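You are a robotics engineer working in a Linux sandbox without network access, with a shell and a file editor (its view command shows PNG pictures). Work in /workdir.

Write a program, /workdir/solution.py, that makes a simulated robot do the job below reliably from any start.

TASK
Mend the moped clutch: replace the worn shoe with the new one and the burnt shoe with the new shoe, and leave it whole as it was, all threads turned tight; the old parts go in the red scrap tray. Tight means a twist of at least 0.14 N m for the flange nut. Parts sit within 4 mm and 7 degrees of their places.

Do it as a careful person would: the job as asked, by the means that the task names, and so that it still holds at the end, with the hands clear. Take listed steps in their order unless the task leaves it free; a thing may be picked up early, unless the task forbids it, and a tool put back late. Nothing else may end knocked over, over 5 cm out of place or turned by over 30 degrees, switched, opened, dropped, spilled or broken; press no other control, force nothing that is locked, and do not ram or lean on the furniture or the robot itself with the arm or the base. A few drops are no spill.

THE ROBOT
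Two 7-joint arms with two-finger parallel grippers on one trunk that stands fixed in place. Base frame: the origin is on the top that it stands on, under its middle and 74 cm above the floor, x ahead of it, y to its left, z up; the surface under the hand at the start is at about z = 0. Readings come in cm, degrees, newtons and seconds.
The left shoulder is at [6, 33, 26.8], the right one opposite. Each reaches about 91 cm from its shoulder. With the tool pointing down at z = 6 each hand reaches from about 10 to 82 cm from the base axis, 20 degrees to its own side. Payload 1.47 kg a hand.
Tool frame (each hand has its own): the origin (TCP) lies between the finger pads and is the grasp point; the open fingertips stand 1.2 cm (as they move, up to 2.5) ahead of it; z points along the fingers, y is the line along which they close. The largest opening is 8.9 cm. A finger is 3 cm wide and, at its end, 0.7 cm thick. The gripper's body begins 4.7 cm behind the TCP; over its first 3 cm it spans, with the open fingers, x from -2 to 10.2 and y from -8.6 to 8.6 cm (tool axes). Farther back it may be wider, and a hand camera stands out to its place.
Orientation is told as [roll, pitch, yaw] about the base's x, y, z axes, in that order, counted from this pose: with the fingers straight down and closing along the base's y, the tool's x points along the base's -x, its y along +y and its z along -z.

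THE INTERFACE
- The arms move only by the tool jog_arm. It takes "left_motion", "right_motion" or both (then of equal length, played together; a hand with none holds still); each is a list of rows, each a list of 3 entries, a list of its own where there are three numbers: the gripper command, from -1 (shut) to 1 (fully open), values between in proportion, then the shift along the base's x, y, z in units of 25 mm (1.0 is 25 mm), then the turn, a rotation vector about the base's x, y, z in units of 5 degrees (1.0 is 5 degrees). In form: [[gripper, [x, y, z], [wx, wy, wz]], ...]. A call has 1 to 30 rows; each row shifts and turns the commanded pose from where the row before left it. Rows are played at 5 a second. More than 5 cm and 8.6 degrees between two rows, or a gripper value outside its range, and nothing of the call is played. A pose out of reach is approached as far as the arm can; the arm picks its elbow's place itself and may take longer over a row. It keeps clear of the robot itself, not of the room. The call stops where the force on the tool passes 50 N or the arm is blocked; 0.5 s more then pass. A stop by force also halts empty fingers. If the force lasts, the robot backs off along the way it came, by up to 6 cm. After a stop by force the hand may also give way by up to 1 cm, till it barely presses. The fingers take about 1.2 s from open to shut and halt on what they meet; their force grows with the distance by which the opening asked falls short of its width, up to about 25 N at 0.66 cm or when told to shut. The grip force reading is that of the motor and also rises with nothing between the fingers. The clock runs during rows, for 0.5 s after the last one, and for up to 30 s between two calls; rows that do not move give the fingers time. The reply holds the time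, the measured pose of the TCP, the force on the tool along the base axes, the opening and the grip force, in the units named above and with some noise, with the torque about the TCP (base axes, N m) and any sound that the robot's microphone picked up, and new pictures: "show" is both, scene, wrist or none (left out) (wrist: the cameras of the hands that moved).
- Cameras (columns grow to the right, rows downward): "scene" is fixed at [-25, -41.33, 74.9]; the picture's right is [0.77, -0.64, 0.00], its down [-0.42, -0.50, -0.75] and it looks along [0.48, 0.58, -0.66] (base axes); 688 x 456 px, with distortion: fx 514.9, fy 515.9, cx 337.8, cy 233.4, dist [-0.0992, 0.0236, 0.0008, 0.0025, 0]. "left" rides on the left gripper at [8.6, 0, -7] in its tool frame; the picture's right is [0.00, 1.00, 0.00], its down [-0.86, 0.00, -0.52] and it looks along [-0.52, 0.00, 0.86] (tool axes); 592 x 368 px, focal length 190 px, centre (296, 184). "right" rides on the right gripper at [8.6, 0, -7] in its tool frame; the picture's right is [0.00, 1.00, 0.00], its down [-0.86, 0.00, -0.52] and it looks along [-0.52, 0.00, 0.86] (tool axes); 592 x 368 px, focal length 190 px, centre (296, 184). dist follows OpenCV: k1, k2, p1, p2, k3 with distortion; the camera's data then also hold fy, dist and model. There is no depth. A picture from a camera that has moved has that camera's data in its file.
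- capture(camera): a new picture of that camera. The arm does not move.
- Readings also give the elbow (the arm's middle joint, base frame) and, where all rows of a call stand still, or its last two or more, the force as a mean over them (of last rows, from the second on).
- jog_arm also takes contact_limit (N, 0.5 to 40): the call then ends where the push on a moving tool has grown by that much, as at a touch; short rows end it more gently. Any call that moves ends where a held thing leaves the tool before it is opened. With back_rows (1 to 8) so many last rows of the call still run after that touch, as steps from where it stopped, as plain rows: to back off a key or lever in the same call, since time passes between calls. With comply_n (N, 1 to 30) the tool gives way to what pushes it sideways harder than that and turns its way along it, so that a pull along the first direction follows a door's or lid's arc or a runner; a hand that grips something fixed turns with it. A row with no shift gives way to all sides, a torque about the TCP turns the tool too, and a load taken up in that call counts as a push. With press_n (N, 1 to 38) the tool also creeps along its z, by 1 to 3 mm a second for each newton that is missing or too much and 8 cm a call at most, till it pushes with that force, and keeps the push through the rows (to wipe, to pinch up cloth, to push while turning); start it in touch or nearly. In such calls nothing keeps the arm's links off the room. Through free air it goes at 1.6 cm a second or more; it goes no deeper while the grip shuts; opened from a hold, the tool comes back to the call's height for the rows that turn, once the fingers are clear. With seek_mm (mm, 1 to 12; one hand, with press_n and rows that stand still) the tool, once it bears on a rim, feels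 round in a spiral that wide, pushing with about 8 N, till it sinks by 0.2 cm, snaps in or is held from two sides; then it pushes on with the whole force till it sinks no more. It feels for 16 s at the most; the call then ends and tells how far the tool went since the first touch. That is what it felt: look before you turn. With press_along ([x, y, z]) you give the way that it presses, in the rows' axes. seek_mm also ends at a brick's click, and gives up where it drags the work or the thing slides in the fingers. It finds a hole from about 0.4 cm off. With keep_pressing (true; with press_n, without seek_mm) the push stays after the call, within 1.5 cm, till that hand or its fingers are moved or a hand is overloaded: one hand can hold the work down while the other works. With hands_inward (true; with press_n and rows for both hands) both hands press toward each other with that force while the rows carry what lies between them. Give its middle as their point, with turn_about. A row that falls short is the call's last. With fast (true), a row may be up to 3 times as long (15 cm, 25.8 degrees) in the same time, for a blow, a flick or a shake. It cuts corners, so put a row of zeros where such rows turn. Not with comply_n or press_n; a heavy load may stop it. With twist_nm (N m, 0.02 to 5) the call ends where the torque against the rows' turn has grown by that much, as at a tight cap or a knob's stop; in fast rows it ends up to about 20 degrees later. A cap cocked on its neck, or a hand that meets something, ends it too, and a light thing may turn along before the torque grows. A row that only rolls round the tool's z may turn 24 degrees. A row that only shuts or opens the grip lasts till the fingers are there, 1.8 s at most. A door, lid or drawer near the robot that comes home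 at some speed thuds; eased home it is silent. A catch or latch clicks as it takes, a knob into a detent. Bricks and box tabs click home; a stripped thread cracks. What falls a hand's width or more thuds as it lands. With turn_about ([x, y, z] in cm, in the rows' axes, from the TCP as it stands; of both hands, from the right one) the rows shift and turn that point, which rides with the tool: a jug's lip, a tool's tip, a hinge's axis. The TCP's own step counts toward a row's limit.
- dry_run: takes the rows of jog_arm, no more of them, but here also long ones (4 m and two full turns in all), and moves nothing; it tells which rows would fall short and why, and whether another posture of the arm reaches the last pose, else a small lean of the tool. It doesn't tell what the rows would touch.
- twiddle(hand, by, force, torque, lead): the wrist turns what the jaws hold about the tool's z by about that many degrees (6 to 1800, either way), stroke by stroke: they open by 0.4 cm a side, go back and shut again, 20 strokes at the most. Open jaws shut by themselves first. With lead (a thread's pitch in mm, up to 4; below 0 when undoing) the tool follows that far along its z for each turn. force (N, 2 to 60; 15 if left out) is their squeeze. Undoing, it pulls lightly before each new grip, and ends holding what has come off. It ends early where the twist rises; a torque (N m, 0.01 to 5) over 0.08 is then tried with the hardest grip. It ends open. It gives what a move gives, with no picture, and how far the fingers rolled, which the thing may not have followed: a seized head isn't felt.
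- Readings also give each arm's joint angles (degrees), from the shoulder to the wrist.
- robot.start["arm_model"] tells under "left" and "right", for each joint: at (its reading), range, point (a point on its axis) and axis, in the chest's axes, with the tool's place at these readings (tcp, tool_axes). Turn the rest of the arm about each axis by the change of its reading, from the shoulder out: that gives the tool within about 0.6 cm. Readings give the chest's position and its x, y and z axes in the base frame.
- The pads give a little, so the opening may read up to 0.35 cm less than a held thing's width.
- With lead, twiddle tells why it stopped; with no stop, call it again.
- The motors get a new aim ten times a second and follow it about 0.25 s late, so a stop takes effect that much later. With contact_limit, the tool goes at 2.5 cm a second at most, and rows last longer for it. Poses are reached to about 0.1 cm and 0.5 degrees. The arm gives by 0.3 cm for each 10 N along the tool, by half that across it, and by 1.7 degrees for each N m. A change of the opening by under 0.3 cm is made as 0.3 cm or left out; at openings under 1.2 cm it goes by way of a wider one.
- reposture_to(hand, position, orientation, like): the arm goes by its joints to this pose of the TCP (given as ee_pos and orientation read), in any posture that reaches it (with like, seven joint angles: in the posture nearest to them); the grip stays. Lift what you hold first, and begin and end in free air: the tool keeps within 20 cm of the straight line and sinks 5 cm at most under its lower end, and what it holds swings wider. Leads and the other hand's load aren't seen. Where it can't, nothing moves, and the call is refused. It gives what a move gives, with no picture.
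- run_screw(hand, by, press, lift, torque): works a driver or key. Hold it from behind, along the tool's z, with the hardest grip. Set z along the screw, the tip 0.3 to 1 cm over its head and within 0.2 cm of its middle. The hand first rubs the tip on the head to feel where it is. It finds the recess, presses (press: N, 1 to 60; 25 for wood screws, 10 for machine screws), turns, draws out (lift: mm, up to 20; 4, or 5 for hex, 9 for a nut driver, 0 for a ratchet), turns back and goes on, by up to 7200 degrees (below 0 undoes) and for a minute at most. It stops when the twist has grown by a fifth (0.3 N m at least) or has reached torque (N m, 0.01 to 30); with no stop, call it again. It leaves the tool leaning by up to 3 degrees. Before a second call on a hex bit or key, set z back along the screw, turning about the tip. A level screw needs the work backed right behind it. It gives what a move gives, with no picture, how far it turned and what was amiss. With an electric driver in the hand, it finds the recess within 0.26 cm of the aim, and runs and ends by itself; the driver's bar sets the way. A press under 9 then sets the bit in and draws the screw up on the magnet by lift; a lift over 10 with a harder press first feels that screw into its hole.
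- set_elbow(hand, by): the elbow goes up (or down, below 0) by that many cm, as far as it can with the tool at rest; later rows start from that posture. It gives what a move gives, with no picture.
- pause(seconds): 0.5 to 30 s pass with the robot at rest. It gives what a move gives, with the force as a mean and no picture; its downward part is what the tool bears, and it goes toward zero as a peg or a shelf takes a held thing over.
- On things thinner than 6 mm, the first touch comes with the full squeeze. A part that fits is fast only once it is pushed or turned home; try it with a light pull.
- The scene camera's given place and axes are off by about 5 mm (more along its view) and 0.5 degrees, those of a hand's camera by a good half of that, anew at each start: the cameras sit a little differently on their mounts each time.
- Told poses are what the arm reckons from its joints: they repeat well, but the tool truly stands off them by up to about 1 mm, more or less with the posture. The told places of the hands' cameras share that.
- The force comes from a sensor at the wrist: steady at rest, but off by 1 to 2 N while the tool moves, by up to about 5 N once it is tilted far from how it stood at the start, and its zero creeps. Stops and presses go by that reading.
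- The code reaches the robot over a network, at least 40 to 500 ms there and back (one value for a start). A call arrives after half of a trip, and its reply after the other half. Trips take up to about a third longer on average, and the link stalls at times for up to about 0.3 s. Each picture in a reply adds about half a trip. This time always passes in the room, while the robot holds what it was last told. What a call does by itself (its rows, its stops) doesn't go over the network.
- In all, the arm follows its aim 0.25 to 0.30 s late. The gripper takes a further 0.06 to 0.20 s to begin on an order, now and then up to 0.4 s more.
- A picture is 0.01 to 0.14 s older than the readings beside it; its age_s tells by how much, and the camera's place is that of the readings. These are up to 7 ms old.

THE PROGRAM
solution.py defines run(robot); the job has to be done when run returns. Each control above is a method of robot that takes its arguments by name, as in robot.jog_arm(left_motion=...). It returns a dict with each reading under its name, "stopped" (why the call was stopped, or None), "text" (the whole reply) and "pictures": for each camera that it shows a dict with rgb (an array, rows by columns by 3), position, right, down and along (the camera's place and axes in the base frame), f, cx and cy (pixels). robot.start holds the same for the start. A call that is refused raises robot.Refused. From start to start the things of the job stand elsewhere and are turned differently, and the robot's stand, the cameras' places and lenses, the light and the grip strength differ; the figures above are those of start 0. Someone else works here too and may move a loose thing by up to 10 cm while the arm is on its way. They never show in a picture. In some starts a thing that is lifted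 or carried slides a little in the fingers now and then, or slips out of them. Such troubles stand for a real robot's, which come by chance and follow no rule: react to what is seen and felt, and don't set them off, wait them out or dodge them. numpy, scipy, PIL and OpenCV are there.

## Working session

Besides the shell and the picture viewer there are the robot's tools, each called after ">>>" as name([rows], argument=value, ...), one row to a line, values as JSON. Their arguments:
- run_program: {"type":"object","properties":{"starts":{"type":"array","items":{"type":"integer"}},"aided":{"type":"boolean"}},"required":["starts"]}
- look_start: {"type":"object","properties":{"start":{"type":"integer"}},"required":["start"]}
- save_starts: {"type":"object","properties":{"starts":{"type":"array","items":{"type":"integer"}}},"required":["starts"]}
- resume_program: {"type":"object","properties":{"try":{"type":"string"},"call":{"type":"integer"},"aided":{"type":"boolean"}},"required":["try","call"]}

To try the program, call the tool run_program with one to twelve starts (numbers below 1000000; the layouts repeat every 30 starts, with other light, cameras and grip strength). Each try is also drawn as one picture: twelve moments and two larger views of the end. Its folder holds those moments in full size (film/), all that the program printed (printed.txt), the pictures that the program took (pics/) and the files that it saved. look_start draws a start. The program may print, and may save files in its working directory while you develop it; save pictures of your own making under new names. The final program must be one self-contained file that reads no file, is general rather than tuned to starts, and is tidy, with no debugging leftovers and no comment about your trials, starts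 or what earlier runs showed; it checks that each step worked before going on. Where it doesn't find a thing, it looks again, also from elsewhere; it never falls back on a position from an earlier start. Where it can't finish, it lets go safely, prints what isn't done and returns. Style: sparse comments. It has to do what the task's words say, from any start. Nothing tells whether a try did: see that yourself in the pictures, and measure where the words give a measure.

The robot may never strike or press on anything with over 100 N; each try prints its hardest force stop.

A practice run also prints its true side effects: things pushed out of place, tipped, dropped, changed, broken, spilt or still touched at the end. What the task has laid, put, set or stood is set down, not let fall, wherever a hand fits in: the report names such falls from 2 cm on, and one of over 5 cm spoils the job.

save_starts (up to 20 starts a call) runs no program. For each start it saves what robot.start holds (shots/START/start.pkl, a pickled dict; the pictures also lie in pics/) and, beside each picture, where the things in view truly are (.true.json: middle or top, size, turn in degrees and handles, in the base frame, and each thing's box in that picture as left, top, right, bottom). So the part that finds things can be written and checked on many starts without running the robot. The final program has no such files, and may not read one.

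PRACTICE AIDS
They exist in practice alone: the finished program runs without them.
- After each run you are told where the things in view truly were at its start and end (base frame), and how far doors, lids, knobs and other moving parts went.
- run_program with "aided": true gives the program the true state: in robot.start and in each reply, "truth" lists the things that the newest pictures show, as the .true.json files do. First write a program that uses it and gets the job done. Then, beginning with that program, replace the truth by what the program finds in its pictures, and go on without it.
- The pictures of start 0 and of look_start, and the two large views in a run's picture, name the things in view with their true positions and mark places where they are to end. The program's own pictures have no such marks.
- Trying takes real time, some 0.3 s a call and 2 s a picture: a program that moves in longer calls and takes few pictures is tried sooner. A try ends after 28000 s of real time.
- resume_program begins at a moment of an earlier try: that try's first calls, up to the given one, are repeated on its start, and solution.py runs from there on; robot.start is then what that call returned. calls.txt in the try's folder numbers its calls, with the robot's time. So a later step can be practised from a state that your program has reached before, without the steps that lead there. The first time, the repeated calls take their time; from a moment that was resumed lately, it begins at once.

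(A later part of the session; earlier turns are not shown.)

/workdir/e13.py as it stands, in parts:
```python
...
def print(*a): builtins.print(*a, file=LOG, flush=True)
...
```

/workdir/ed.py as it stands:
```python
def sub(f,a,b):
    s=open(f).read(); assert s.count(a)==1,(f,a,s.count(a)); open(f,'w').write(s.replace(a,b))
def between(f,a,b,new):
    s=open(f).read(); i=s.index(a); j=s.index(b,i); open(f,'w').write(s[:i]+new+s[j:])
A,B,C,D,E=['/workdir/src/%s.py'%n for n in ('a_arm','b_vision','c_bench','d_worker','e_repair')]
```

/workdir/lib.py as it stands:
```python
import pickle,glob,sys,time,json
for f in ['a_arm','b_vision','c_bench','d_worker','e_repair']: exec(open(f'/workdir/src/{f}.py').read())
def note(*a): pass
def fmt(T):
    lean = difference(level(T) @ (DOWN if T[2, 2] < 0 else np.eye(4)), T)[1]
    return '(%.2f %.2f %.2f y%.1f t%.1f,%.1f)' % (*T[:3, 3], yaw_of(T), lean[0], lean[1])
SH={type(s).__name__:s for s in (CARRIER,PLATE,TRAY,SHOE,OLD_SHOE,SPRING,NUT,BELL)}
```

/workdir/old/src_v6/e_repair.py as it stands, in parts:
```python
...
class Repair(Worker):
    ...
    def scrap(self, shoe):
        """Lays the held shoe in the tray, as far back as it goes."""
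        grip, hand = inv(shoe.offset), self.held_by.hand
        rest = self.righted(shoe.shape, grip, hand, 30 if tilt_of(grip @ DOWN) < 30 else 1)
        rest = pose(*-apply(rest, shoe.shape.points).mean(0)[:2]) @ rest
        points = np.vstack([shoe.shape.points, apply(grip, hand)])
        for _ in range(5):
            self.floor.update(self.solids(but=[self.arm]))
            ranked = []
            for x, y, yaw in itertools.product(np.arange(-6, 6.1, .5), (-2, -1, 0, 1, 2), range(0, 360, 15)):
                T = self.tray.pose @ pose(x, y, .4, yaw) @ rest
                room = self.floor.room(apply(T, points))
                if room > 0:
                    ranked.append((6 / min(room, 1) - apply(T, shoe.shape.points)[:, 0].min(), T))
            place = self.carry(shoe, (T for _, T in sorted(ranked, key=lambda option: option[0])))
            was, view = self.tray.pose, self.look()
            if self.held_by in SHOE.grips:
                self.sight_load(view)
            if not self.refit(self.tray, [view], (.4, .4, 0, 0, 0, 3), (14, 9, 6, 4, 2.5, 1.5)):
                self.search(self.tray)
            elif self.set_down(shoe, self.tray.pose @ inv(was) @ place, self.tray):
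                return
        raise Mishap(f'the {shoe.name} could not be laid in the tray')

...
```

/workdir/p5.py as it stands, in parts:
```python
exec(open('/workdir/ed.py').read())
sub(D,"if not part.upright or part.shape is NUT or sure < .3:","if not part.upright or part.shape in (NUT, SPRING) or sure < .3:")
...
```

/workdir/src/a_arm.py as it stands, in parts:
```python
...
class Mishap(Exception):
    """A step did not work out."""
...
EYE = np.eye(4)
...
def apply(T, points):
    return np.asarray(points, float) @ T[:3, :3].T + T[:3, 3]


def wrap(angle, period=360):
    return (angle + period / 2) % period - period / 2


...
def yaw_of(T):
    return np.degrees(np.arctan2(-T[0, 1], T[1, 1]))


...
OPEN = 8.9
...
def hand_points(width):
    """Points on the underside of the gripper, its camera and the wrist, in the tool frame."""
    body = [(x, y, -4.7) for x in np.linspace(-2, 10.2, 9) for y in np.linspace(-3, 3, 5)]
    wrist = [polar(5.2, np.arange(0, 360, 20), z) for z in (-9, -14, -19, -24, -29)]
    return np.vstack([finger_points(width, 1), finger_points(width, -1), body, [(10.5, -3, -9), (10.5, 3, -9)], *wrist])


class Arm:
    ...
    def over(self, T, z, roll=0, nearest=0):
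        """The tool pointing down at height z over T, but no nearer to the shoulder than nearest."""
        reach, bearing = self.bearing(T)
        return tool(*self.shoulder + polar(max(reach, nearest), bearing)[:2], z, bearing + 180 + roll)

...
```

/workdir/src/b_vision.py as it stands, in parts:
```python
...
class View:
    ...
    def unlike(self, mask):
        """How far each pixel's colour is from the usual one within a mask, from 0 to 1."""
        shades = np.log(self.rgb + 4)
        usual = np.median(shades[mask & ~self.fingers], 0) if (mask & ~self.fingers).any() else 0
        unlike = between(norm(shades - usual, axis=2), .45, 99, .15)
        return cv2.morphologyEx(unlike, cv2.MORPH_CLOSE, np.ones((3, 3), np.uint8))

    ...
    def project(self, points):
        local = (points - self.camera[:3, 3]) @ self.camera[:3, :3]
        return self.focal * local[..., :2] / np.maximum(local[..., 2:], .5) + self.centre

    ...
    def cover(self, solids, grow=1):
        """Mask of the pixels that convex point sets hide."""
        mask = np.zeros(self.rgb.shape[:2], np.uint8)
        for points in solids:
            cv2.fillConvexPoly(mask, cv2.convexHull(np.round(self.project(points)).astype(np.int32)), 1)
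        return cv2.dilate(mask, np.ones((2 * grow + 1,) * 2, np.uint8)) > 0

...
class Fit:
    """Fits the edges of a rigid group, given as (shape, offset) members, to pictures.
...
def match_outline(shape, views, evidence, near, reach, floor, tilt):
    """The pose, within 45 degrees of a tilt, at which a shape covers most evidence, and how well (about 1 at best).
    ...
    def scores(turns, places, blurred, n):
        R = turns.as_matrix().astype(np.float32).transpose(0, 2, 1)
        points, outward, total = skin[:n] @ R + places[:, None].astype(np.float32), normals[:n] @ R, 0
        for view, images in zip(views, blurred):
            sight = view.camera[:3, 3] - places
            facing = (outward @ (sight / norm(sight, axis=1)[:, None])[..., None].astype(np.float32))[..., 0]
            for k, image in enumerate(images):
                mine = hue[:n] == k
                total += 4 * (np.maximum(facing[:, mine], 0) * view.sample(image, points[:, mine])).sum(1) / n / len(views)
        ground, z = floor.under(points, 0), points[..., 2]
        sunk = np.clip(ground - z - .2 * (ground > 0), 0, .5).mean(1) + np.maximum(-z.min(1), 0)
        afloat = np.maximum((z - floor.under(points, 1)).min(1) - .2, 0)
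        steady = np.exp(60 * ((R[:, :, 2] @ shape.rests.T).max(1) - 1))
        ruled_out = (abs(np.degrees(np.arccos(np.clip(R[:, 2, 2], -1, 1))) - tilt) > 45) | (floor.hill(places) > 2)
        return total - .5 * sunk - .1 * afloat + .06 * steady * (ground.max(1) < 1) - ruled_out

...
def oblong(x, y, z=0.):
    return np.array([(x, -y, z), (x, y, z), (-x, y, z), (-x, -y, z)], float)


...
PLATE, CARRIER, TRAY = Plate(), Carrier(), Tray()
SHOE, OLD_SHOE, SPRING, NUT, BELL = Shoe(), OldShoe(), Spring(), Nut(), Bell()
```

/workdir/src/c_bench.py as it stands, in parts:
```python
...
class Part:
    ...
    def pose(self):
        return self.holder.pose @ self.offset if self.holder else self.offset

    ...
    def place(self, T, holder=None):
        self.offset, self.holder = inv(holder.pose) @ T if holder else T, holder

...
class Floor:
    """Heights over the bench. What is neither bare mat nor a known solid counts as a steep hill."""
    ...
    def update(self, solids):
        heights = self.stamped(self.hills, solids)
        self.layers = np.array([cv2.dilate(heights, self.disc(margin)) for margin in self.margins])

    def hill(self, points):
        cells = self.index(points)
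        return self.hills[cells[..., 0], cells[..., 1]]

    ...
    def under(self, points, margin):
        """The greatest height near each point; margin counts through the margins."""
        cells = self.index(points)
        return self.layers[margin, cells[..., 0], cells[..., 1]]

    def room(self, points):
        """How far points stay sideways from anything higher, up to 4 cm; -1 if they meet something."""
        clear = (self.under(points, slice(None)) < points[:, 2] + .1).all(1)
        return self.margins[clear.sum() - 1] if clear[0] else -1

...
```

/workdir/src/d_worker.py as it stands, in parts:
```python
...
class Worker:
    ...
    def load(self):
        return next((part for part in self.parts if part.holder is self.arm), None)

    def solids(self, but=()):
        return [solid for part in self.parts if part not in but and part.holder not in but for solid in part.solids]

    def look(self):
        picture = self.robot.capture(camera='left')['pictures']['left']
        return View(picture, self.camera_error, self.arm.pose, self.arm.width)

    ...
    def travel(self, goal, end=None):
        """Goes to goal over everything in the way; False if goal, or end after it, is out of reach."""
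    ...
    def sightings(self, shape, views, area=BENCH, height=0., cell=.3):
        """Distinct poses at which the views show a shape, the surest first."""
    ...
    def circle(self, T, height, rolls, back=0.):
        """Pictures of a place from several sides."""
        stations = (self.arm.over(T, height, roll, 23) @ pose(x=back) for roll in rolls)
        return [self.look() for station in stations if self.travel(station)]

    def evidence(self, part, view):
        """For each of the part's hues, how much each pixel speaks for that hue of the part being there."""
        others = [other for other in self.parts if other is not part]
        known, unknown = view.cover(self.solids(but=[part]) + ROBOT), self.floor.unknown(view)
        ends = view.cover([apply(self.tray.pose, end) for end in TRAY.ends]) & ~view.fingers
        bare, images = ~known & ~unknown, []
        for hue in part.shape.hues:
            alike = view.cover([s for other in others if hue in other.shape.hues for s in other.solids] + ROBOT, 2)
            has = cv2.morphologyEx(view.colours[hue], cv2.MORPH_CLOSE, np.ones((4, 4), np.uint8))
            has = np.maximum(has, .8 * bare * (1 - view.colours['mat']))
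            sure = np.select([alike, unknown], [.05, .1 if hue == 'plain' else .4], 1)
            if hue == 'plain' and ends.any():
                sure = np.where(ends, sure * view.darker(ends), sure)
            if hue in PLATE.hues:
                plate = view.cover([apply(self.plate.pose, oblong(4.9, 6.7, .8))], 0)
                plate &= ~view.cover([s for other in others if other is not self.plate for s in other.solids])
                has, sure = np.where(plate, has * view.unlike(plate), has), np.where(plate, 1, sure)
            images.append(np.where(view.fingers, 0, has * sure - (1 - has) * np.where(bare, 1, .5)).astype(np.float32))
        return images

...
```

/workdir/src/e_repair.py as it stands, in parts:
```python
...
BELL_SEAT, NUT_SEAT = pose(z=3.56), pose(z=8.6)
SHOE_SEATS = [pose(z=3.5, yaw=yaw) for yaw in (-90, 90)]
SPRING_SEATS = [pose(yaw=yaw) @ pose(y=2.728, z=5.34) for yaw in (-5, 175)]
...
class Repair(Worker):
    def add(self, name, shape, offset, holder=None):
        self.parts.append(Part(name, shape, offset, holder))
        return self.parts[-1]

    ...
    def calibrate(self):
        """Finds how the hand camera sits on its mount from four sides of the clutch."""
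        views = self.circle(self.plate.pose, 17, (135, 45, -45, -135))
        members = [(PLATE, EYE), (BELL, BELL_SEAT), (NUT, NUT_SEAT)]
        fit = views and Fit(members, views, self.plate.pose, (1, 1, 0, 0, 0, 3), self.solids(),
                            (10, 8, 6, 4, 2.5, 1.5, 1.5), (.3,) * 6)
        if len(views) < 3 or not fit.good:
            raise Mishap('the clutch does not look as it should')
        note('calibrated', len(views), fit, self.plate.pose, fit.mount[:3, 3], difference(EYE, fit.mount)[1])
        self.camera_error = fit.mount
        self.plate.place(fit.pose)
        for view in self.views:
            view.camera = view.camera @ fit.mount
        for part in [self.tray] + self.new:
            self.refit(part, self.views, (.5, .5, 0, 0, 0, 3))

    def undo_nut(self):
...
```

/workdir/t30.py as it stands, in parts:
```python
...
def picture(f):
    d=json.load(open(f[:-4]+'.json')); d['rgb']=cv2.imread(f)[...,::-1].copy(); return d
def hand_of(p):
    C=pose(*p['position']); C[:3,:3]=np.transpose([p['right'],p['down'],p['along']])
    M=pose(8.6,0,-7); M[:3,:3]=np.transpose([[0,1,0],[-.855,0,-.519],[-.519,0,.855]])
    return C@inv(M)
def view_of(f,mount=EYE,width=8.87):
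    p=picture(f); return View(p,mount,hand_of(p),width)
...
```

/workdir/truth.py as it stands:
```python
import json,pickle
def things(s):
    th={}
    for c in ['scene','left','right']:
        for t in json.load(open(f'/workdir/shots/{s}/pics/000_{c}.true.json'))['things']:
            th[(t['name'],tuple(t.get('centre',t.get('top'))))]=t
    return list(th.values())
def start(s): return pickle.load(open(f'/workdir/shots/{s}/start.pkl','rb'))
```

```bash
cd /workdir && cat > /tmp/p.py <<'EOF'
exec(open('/workdir/ed.py').read())
sub(E,'''        members = [(PLATE, EYE), (BELL, BELL_SEAT), (NUT, NUT_SEAT)]
        fit = views and Fit(members, views, self.plate.pose, (1, 1, 0, 0, 0, 3), self.solids(),
                            (10, 8, 6, 4, 2.5, 1.5, 1.5), (.3,) * 6)
        if len(views) < 3 or not fit.good:
            raise Mishap('the clutch does not look as it should')
''','''        members = [(PLATE, EYE), (BELL, BELL_SEAT), (NUT, NUT_SEAT)]

        def fitted(start):
            self.plate.place(start)
            return Fit(members, views, start, (1, 1, 0, 0, 0, 3), self.solids(), (10, 8, 6, 4, 2.5, 1.5, 1.5), (.3,) * 6)

        if len(views) < 3:
            raise Mishap('the clutch cannot be looked at from all sides')
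        starts = [pose(x, y) @ self.plate.pose for x, y in itertools.product(np.linspace(-1.6, 1.6, 5), repeat=2)]
        fit = fitted(max(map(fitted, starts), key=lambda option: option.count).pose)
        if not fit.good:
            raise Mishap('the clutch does not look as it should')
''')
EOF
python /tmp/p.py; cat runs/044_start125/calls.txt | tail -52 | tr '\n' ';'; ls runs/044_start125/pics | grep png | tr '\n' ' '; python mont.py runs/044_start125/pics/{046,070,073,077,080,083,087,094}_left.png -o v/m.png
```

```text
33 43.6 s capture;34 43.8 s dry_run;35 46.9 s jog_arm;36 47.0 s capture;37 47.4 s dry_run;38 50.0 s jog_arm;39 50.1 s capture;40 51.3 s jog_arm;41 52.9 s jog_arm;42 53.7 s jog_arm;43 54.5 s jog_arm;44 55.3 s jog_arm;45 58.5 s jog_arm;46 110.2 s twiddle;47 115.5 s jog_arm;48 166.9 s twiddle;49 172.1 s jog_arm;50 221.7 s twiddle;51 223.3 s jog_arm;52 223.6 s dry_run;53 225.0 s jog_arm;54 226.0 s jog_arm;55 227.4 s jog_arm;56 227.6 s dry_run;57 228.6 s jog_arm;58 228.7 s capture;59 228.9 s dry_run;60 231.7 s jog_arm;61 231.8 s capture;62 232.1 s dry_run;63 235.1 s jog_arm;64 235.2 s capture;65 235.5 s dry_run;66 238.3 s jog_arm;67 238.3 s capture;68 243.8 s dry_run;69 245.8 s jog_arm;70 245.9 s capture;71 246.1 s dry_run;72 249.8 s jog_arm;73 249.8 s capture;74 250.1 s dry_run;75 253.3 s jog_arm;76 254.6 s reposture_to;77 255.0 s dry_run;78 261.6 s jog_arm;79 262.4 s jog_arm;80 262.5 s capture;81 262.8 s dry_run;82 269.4 s jog_arm;83 269.4 s capture;84 276.3 s jog_arm;000_left.png 000_right.png 000_scene.png 009_left.png 013_left.png 017_left.png 020_left.png 023_left.png 027_left.png 036_left.png 039_left.png 043_left.png 046_left.png 070_left.png 073_left.png 077_left.png 080_left.png 083_left.png 087_left.png 094_left.png 098_left.png 
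```

View /workdir/v/m.png

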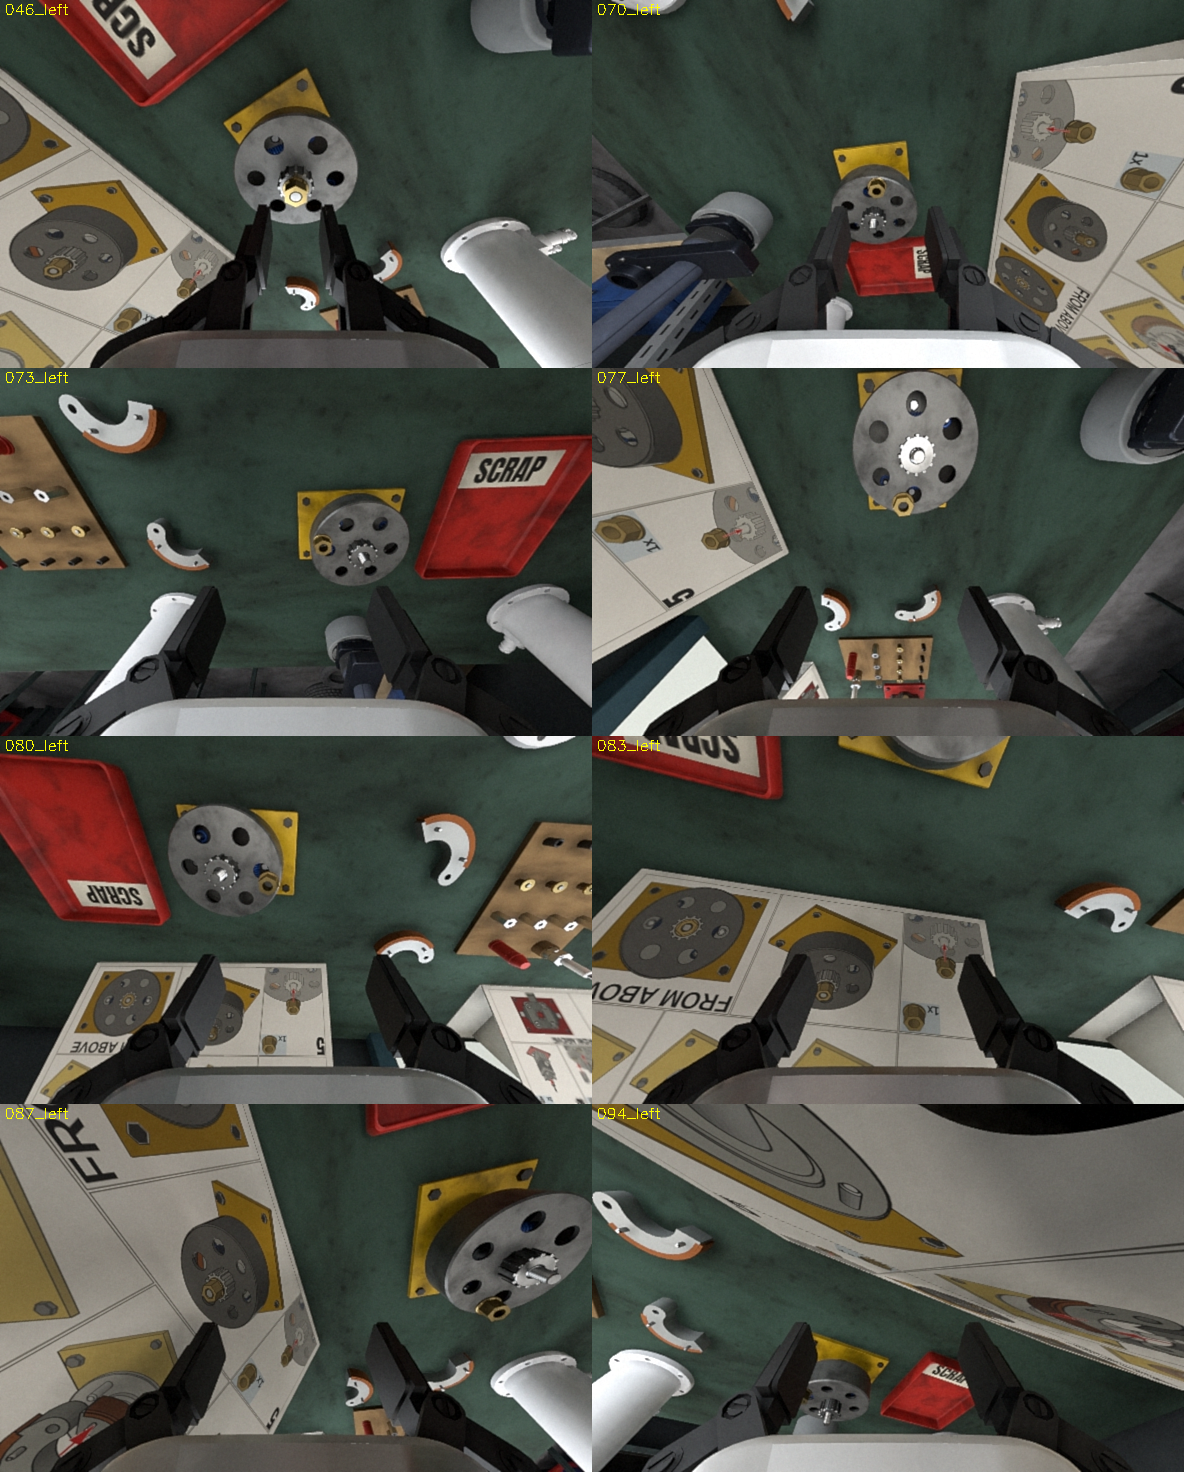

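```bash
cd /workdir && cat elib.py t26.py; cat > t32.py <<'EOF'
exec(open('/workdir/t30.py').read().split("if __name__")[0])
class Off(Repair):
    def __init__(s,run):
        s.parts=[]; s.chance=np.random.default_rng(0); s.camera_error=EYE
        fs=sorted(glob.glob(f'/workdir/runs/{run}/pics/*_left.png'))[1:]
        vs=[view_of(f) for f in fs[:14]]
        s.views=[v for v in vs if v.camera[2,3]>30][:5]; cl=[v for v in vs if 23<v.camera[2,3]<25][:4]
        plates,trays,shoes=(s.sightings(sh,s.views,cell=.4) for sh in (PLATE,TRAY,SHOE))
        s.plate=s.add('clutch',PLATE,pose(*plates[0][:3,3],wrap(yaw_of(plates[0]),180)))
        s.tray=s.add('scrap tray',TRAY,trays[0]); s.new=[s.add('new shoe',SHOE,T) for T in shoes[:2]]
        s.old=[s.add('old shoe',OLD_SHOE,seat,s.plate) for seat in SHOE_SEATS]
        s.springs=[s.add('spring',SPRING,seat,s.plate) for seat in SPRING_SEATS]
        s.bell=s.add('bell',BELL,BELL_SEAT,s.plate); s.nut=s.add('nut',NUT,NUT_SEAT,s.plate); s.add('carrier',CARRIER,EYE,s.plate)
        s.floor=Floor(s.views,s.solids())
        s.circle=lambda *a:cl
        s.calibrate()
if __name__=='__main__':
    run='044_start125'; w=Off(run); print(fmt(w.plate.pose))
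    views=[view_of(f'/workdir/runs/{run}/pics/{n:03d}_left.png',w.camera_error) for n in (70,73,77,80)]
    w.nut.place(pose(25,10))
    w.floor.update(w.solids(but=[w.nut]))
    ev=[w.evidence(w.nut,v) for v in views]
    ims=[np.hstack([v.rgb.astype(np.uint8)[...,::-1],np.dstack([np.clip(-e[0],0,1),np.clip(e[0],0,1),np.clip(e[0],0,1)]).__mul__(255).astype(np.uint8)]) for v,e in zip(views,ev)]
    cv2.imwrite('/workdir/v/m.png',np.vstack(ims))
    for reach,c in ((22,pose(25,10)),(10,w.plate.pose),(3,pose(25.6,7.4))):
        for tilt in (0,90,180):
            T,s=match_outline(NUT,views,ev,c,reach,w.floor,tilt); print(reach,tilt,fmt(T),round(s,2))
EOF
python t32.py
```

```text
exec(open('/workdir/lib.py').read())
from truth import start
def load_e(f):
    d=pickle.load(open(f,'rb')); s=int(f.split('start')[1].split('/')[0])
    class R: pass
    R.start=start(27); job=Repair(R)
    for name,sh,P in d['parts']: job.add(name,SH[sh],P)
    job.plate,job.tray=job.parts[:2]
    if not any(p.shape is CARRIER for p in job.parts): job.add('carrier',CARRIER,EYE,job.plate)
    job.floor=Floor.__new__(Floor); job.floor.hills=d['hills'].astype(np.float32); job.floor.update(job.solids())
    views=[]
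    for rgb,cam,foc,cen,fing in d['views']:
        v=View.__new__(View); v.rgb=rgb.astype(np.float32); v.light=255*(v.rgb/255)**1.6; v.camera,v.focal,v.centre,v.fingers=cam,foc,cen,fing
        v.size=np.array(rgb.shape[1::-1]); v.colours=v.classify(); views.append(v)
    return job,job.parts[d['k']],views,d
exec(open('/workdir/elib.py').read())
from multiprocessing import Pool
def one(f):
    job,part,views,d=load_e(f)
    T,s=job.examine(part,views,d['reach'])
    mid=apply(T,(part.shape.points.min(0)+part.shape.points.max(0))/2)
    tr=[(t['centre'],t['yaw'],t.get('tilt')) for t in d['truth'] or [] if part.name in t['name'] and 'centre' in t]
    return '%s %s r%d %.2f %s y%.0f t%.0f | %s'%(f[5:],part.name,d['reach'],s,mid.round(1),yaw_of(T),tilt_of(T),tr)
if __name__=='__main__':
    for r in Pool(6).map(one,sys.argv[1:]): print(r)
(24.51 3.11 0.00 y0.1 t0.0,0.0)
22 0 (44.47 3.57 6.76 y88.9 t-15.1,-23.3) 0.3
22 90 (44.75 3.83 6.93 y-110.2 t8.0,-64.1) 0.3
22 180 (44.14 4.11 7.59 y-121.8 t-40.7,-14.7) 0.3
10 0 (25.64 7.59 7.26 y91.5 t-4.2,-4.4) 0.1
10 90 (25.68 7.26 8.13 y-142.5 t44.8,14.9) 0.1
10 180 (25.65 7.27 8.17 y56.8 t42.2,10.5) 0.1
3 0 (25.64 7.58 7.25 y89.2 t-3.6,-4.3) 0.1
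3 90 (25.62 7.24 8.17 y52.5 t44.7,8.9) 0.1
3 180 (25.60 7.24 8.17 y10.1 t44.4,4.7) 0.1
```

View /workdir/v/m.png

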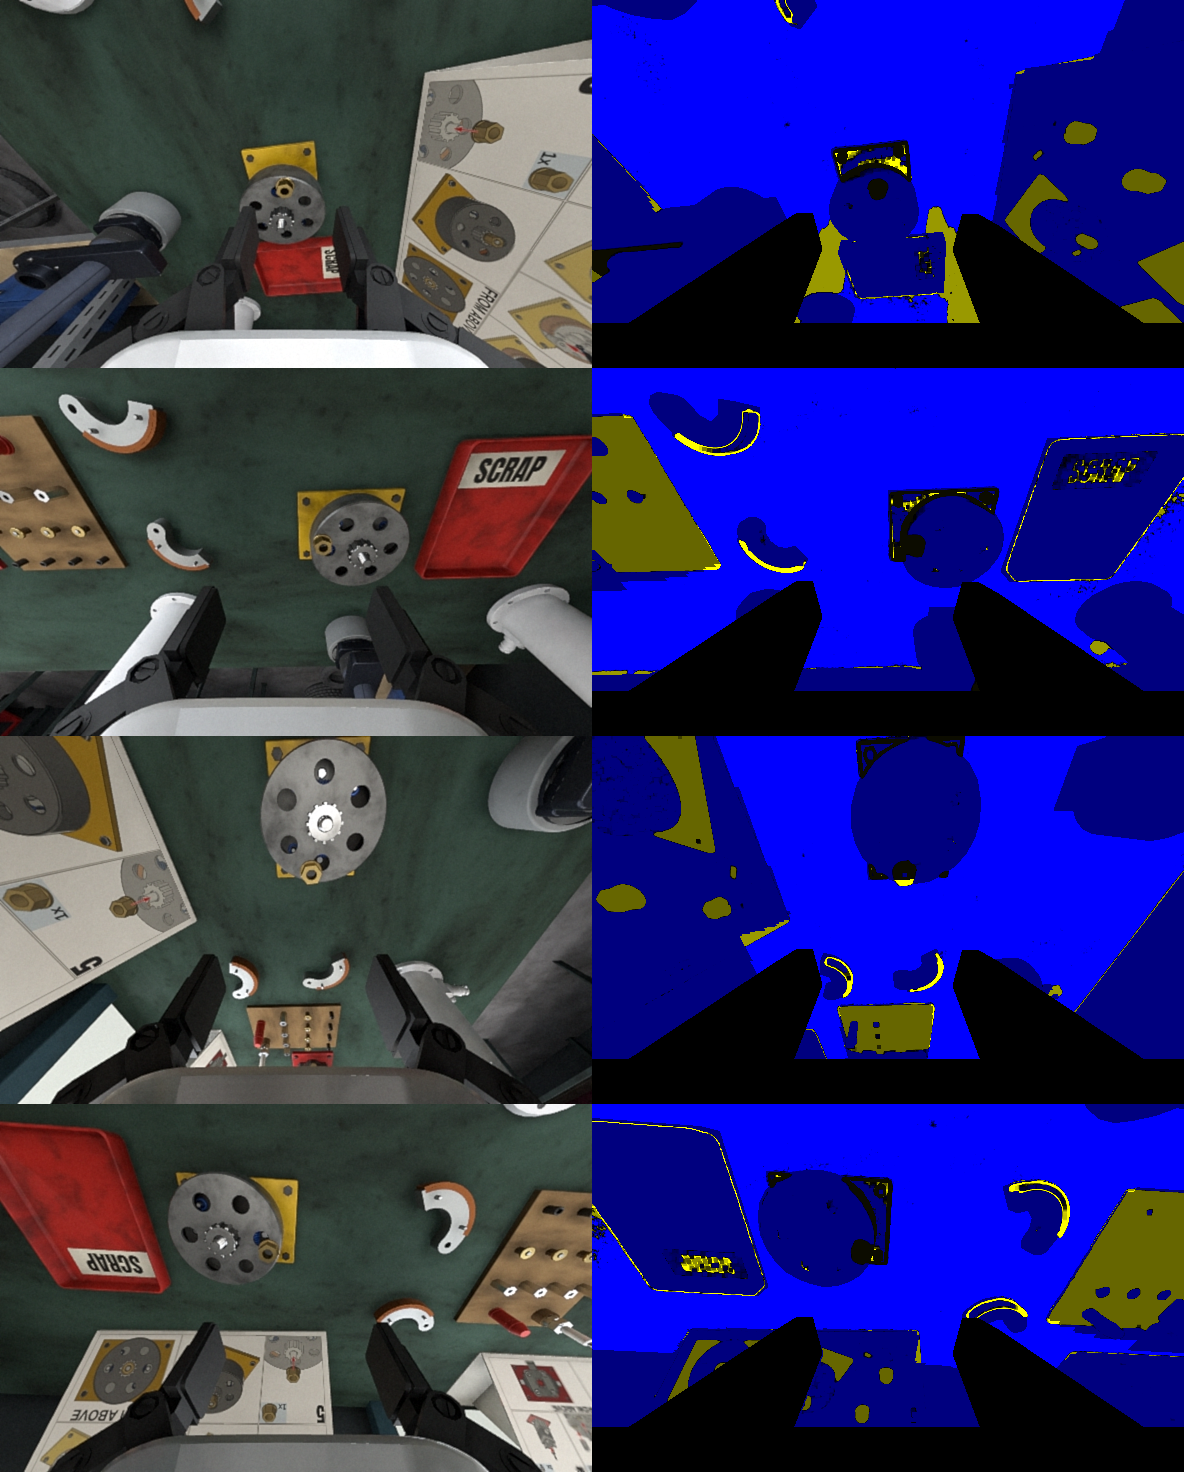

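```bash
cd /workdir && cat > /tmp/p.py <<'EOF'
exec(open('/workdir/ed.py').read())
sub(B,'''        """Mask of the pixels that convex point sets hide."""''','''        """Mask of the pixels that convex point sets hide, grown or shrunk by some pixels."""''')
sub(B,'''        return cv2.dilate(mask, np.ones((2 * grow + 1,) * 2, np.uint8)) > 0''','''        return (cv2.dilate if grow > 0 else cv2.erode)(mask, np.ones((2 * abs(grow) + 1,) * 2, np.uint8)) > 0''')
sub(B,'''        afloat = np.maximum((z - floor.under(points, 1)).min(1) - .2, 0)
''','''        support = np.where(floor.hill(points) > 0, 1, floor.under(points, 1))
        afloat = np.maximum((z - support).min(1) - .2, 0)
''')
sub(D,'''                plate = view.cover([apply(self.plate.pose, oblong(4.9, 6.7, .8))], 0)
                plate &= ~view.cover([s for other in others if other is not self.plate for s in other.solids])
                has, sure = np.where(plate, has * view.unlike(plate), has), np.where(plate, 1, sure)
''','''                above = self.solids(but=[part])[len(PLATE.solids):]
                plate = view.cover([apply(self.plate.pose, oblong(4.9, 6.7, .8))], 0) & ~view.cover(above)
                has, sure = np.where(plate, has * view.unlike(plate), has), np.where(plate | view.cover(above, -1), 1, sure)
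''')
sub(D,'''above = self.solids(but=[part])[len(PLATE.solids):]''','''above = [s for other in others if other is not self.plate for s in other.solids]''')
sub(D,'''        stations = (self.arm.over(T, height, roll, 23) @ pose(x=back) for roll in rolls)
        return [self.look() for station in stations if self.travel(station)]
''','''        self.floor.update(self.solids(but=[self.arm]))
        stations = [self.arm.over(T, height, roll, 23) @ pose(x=back) for roll in rolls]
        free = [station for station in stations if self.floor.room(apply(station, hand_points(OPEN))) > 0]
        return [self.look() for station in free if self.travel(station)]
''')
EOF
python /tmp/p.py; python t32.py; awk '{print $4}' runs/044_start132/calls.txt | sort | uniq -c; cat runs/044_start132/printed.txt; grep -n "twiddle\|reposture" runs/044_start132/calls.txt | awk '{print $1,$2,$4}' | cut -d: -f2| tr '\n' ';'
```

```text
(24.51 3.11 0.00 y0.1 t0.0,0.0)
22 0 (25.57 7.51 7.14 y-2.8 t0.7,4.5) 1.08
22 90 (25.27 7.73 7.23 y78.7 t23.1,38.7) 1.03
22 180 (25.59 7.46 8.08 y-5.3 t1.5,1.9) 1.05
10 0 (25.56 7.52 7.13 y-2.6 t1.8,5.5) 1.08
10 90 (25.66 7.18 7.20 y174.9 t-44.4,-7.5) 1.03
10 180 (25.60 7.46 8.07 y-5.5 t1.3,1.6) 1.05
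3 0 (25.57 7.52 7.16 y-3.4 t1.4,4.6) 1.08
3 90 (25.27 7.74 7.18 y76.1 t24.0,38.1) 1.03
3 180 (25.59 7.47 8.08 y-6.5 t1.1,1.6) 1.05
    260 capture
    343 dry_run
    696 jog_arm
     95 reposture_to
      8 twiddle
The clutch has both new shoes, its nut is tight, and the old shoes are in the tray.
2 4.6 reposture_to;3 5.7 reposture_to;5 8.2 reposture_to;26 38.5 reposture_to;27 39.9 reposture_to;42 109.6 twiddle;44 166.7 twiddle;46 224.6 twiddle;48 240.2 twiddle;53 255.9 reposture_to;54 257.2 reposture_to;55 258.1 reposture_to;56 259.0 reposture_to;60 268.4 reposture_to;295 672.1 reposture_to;296 673.5 reposture_to;327 732.0 reposture_to;328 733.3 reposture_to;423 896.0 reposture_to;424 897.5 reposture_to;442 921.2 reposture_to;443 922.5 reposture_to;458 943.6 reposture_to;459 945.0 reposture_to;475 975.7 reposture_to;476 977.1 reposture_to;521 1047.8 reposture_to;522 1049.4 reposture_to;540 1072.8 reposture_to;541 1074.3 reposture_to;556 1095.6 reposture_to;557 1097.0 reposture_to;580 1133.5 reposture_to;581 1134.9 reposture_to;599 1158.2 reposture_to;600 1159.6 reposture_to;623 1198.2 reposture_to;624 1199.6 reposture_to;642 1223.0 reposture_to;643 1224.5 reposture_to;654 1246.2 reposture_to;655 1247.4 reposture_to;656 1248.6 reposture_to;669 1273.4 reposture_to;670 1274.6 reposture_to;672 1279.7 reposture_to;673 1281.1 reposture_to;713 1346.8 reposture_to;714 1348.3 reposture_to;732 1371.4 reposture_to;733 1372.8 reposture_to;761 1422.4 reposture_to;762 1424.0 reposture_to;780 1446.7 reposture_to;781 1448.2 reposture_to;796 1468.4 reposture_to;797 1469.8 reposture_to;820 1505.4 reposture_to;821 1506.8 reposture_to;839 1530.6 reposture_to;840 1532.0 reposture_to;865 1570.3 reposture_to;866 1571.7 reposture_to;900 1632.8 reposture_to;901 1634.4 reposture_to;919 1658.0 reposture_to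;920 1659.5 reposture_to;935 1680.3 reposture_to;936 1681.7 reposture_to;959 1718.1 reposture_to;960 1719.4 reposture_to;978 1742.4 reposture_to;979 1743.8 reposture_to;1011 1800.1 reposture_to;1012 1801.4 reposture_to;1030 1824.2 reposture_to;1031 1825.7 reposture_to;1131 1986.8 reposture_to;1132 1988.2 reposture_to;1133 1989.3 reposture_to;1149 2028.4 reposture_to;1162 2056.6 reposture_to;1163 2057.9 reposture_to;1165 2062.2 reposture_to;1166 2063.2 reposture_to;1206 2129.9 reposture_to;1207 2131.4 reposture_to;1225 2154.6 reposture_to;1226 2155.8 reposture_to;1241 2176.8 reposture_to;1242 2178.1 reposture_to;1258 2207.6 reposture_to;1259 2209.1 reposture_to;1277 2232.0 reposture_to;1278 2233.3 reposture_to;1293 2253.9 reposture_to;1294 2255.3 reposture_to;1316 2291.3 reposture_to;1317 2292.8 reposture_to;1393 2455.3 twiddle;1395 2503.0 twiddle;1397 2550.0 twiddle;1399 2567.5 twiddle;
```

View /workdir/runs/044_start132/film.png

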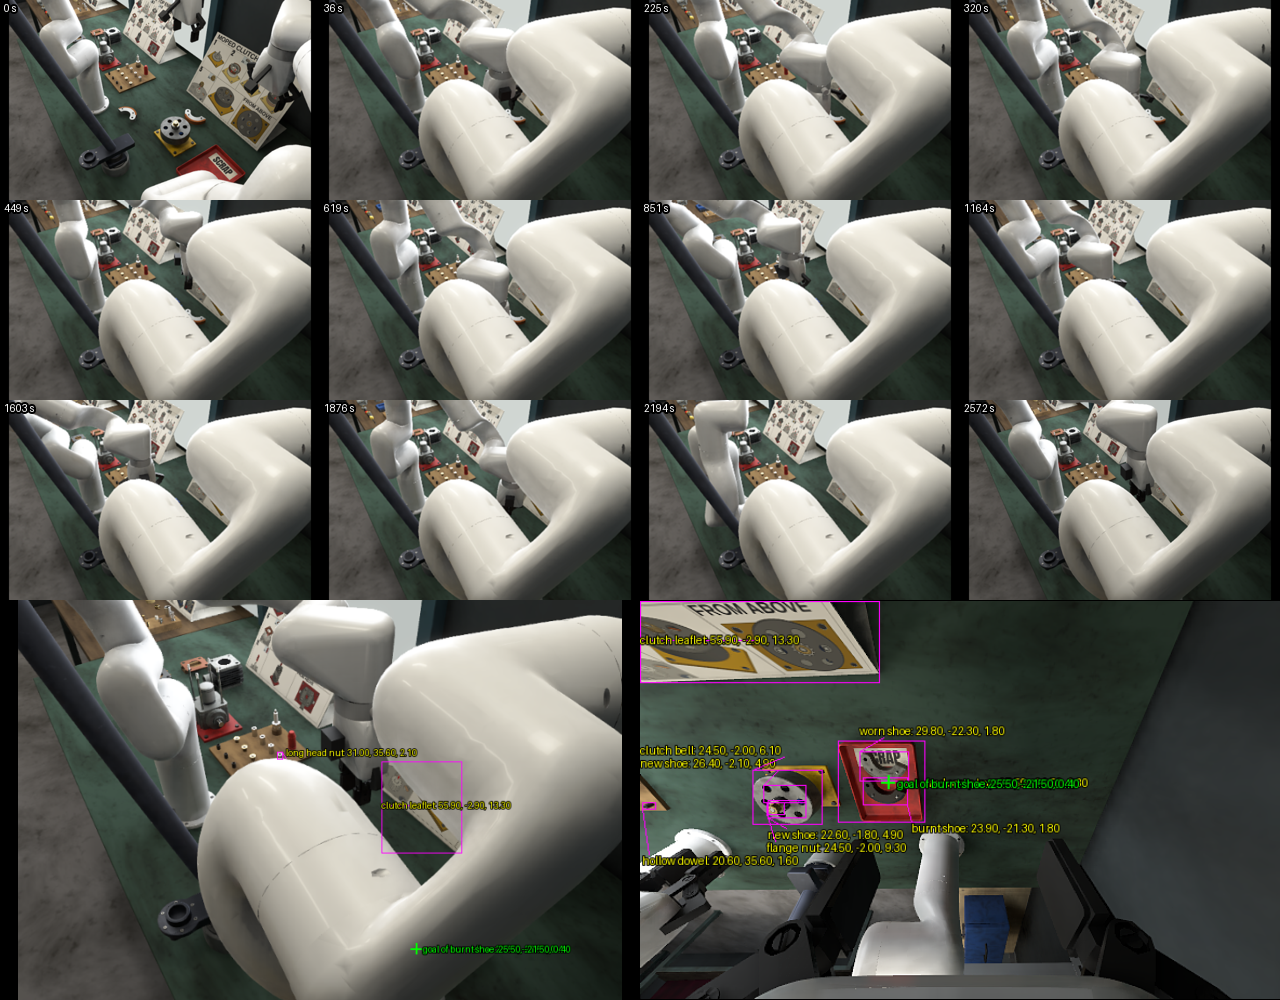

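```bash
cd /workdir && cat > t33.py <<'EOF'
import sys,glob,json,cv2,numpy as np
run=sys.argv[1]
calls=[l.split() for l in open(f'runs/{run}/calls.txt')]
caps=[(int(c[0]),float(c[1])) for c in calls if c[-1]=='capture']
fs=sorted(glob.glob(f'runs/{run}/pics/*_left.png'),key=lambda f:int(f.split('/')[-1].split('_')[0]))[1:]
assert len(fs)==len(caps),(len(fs),len(caps))
a,b,step=map(int,sys.argv[2:5]); sc=float(sys.argv[5]) if len(sys.argv)>5 else .5
sel=[(f,c) for f,c in zip(fs,caps) if a<=c[0]<=b][::step]
cols=int(2/sc); ims=[]
for f,c in sel:
    im=cv2.imread(f)[:300]; im=cv2.resize(im,None,fx=sc,fy=sc,interpolation=cv2.INTER_AREA); p=json.load(open(f[:-4]+'.json'))['position']
    cv2.putText(im,'%d (%.0f %.0f %.0f)'%(c[0],*p),(3,12),0,.42,(0,255,255),1); ims.append(im)
while len(ims)%cols: ims.append(ims[0]*0)
cv2.imwrite('v/m.png',np.vstack([np.hstack(ims[i:i+cols]) for i in range(0,len(ims),cols)])); print(len(sel))
EOF
python t33.py 044_start132 240 470 1 .4
```

```text
40
```

View /workdir/v/m.png

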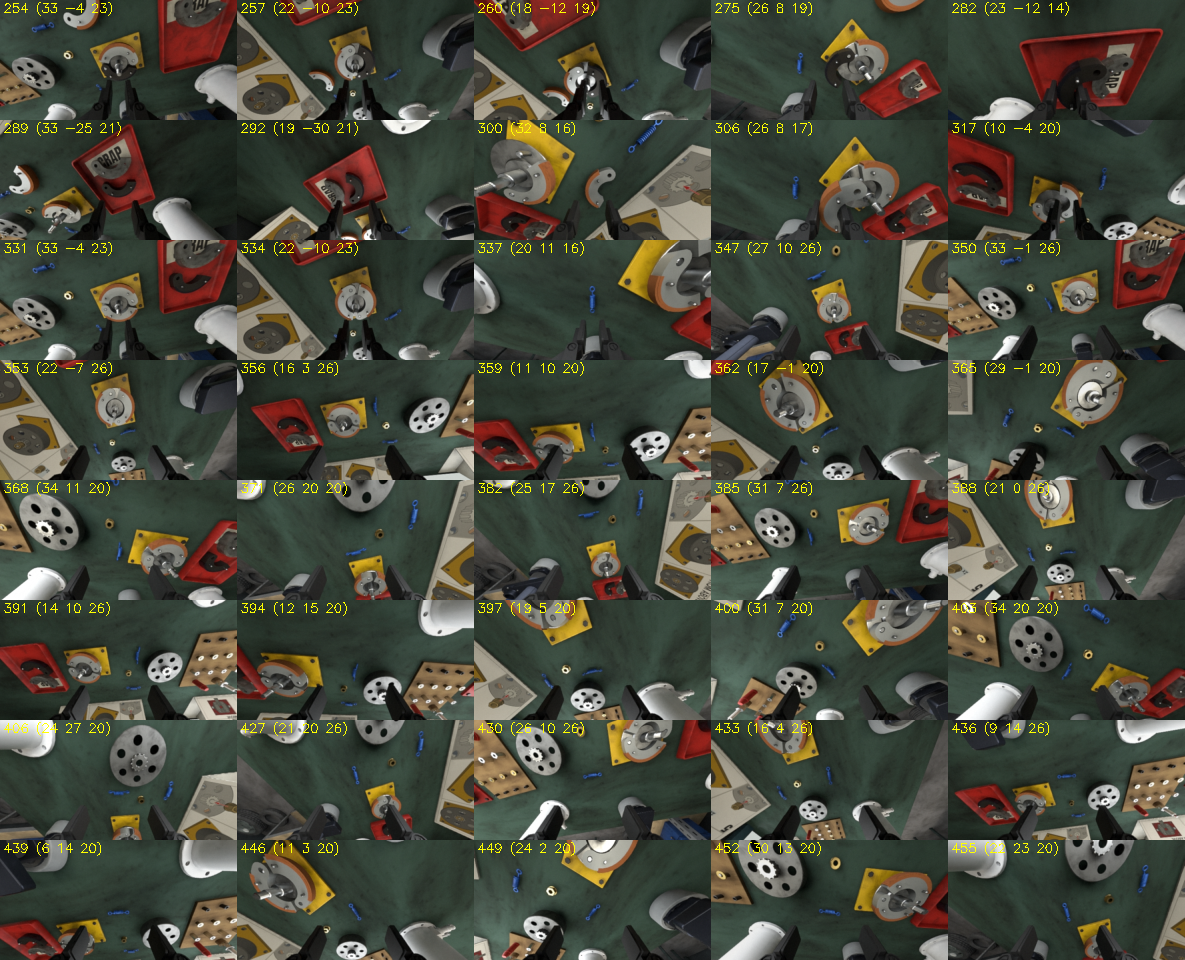

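```bash
cd /workdir && cat > t34.py <<'EOF'
exec(open('/workdir/t32.py').read().split("if __name__")[0])
from multiprocessing import Pool
run='044_start132'; w=Off(run)
calls=[l.split() for l in open(f'runs/{run}/calls.txt')]
caps=[int(c[0]) for c in calls if c[-1]=='capture']
fs=sorted(glob.glob(f'runs/{run}/pics/*_left.png'),key=lambda f:int(f.split('/')[-1].split('_')[0]))[1:]
groups=[];cur=[]
for f,c in zip(fs,caps):
    if c<345: continue
    p=picture(f); z=p['position'][2]
    if 19.5<z<21: cur.append((f,c))
    else:
        if len(cur)>2: groups.append(cur)
        cur=[]
ims=[]
for g in groups:
    vs=[view_of(f,w.camera_error) for f,c in g]
    # centre of the circle
    hs=[hand_of(picture(f))@pose(x=-3) for f,c in g]; c=np.mean([h[:3,3] for h in hs],0); c[2]=.5
    row=[]
    for v in (vs+vs)[:5]:
        u=v.project(c[None])[0]; im=cv2.getRectSubPix(v.rgb.astype(np.uint8)[...,::-1].copy(),(70,60),tuple(u)); row.append(cv2.resize(im,None,fx=1.7,fy=1.7,interpolation=cv2.INTER_CUBIC))
    row=np.hstack(row); cv2.putText(row,'%d (%.1f %.1f)'%(g[0][1],*c[:2]),(3,12),0,.42,(0,255,255),1); ims.append(row)
if len(ims)%2: ims.append(ims[0]*0)
h=len(ims)//2
cv2.imwrite('v/m.png',np.hstack([np.vstack(ims[:h]),np.vstack(ims[h:])])); print(len(groups))
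EOF
python t34.py
```

```text
Traceback (most recent call last):
  File "/workdir/t34.py", line 1, in <module>
    exec(open('/workdir/t32.py').read().split("if __name__")[0])
    ~~~~^^^^^^^^^^^^^^^^^^^^^^^^^^^^^^^^^^^^^^^^^^^^^^^^^^^^^^^^
  File "<string>", line 1
    exec(open('/workdir/t30.py').read().split("
                                              ^
SyntaxError: unterminated string literal (detected at line 1)
```

View /workdir/v/m.png

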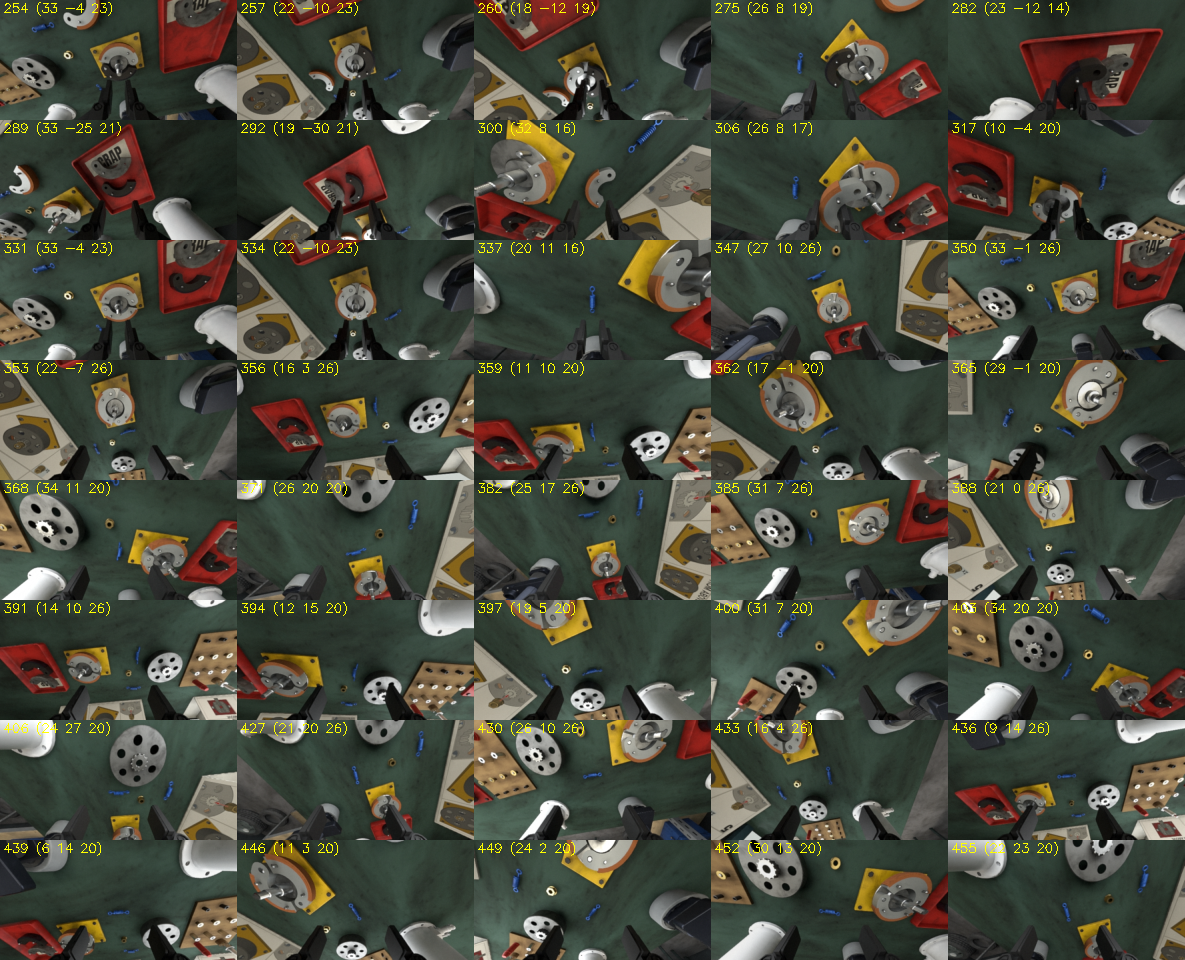

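```bash
cd /workdir && python - <<'EOF'
a=open('t30.py').read().split("if __name__")[0]
b=open('t32.py').read().split('\n',1)[1].split("if __name__")[0]
open('plib.py','w').write(a+b)
s=open('t34.py').read().split('\n',1)[1]
open('t34.py','w').write("exec(open('/workdir/plib.py').read())\n"+s)
EOF
python t34.py
```

```text
21
```

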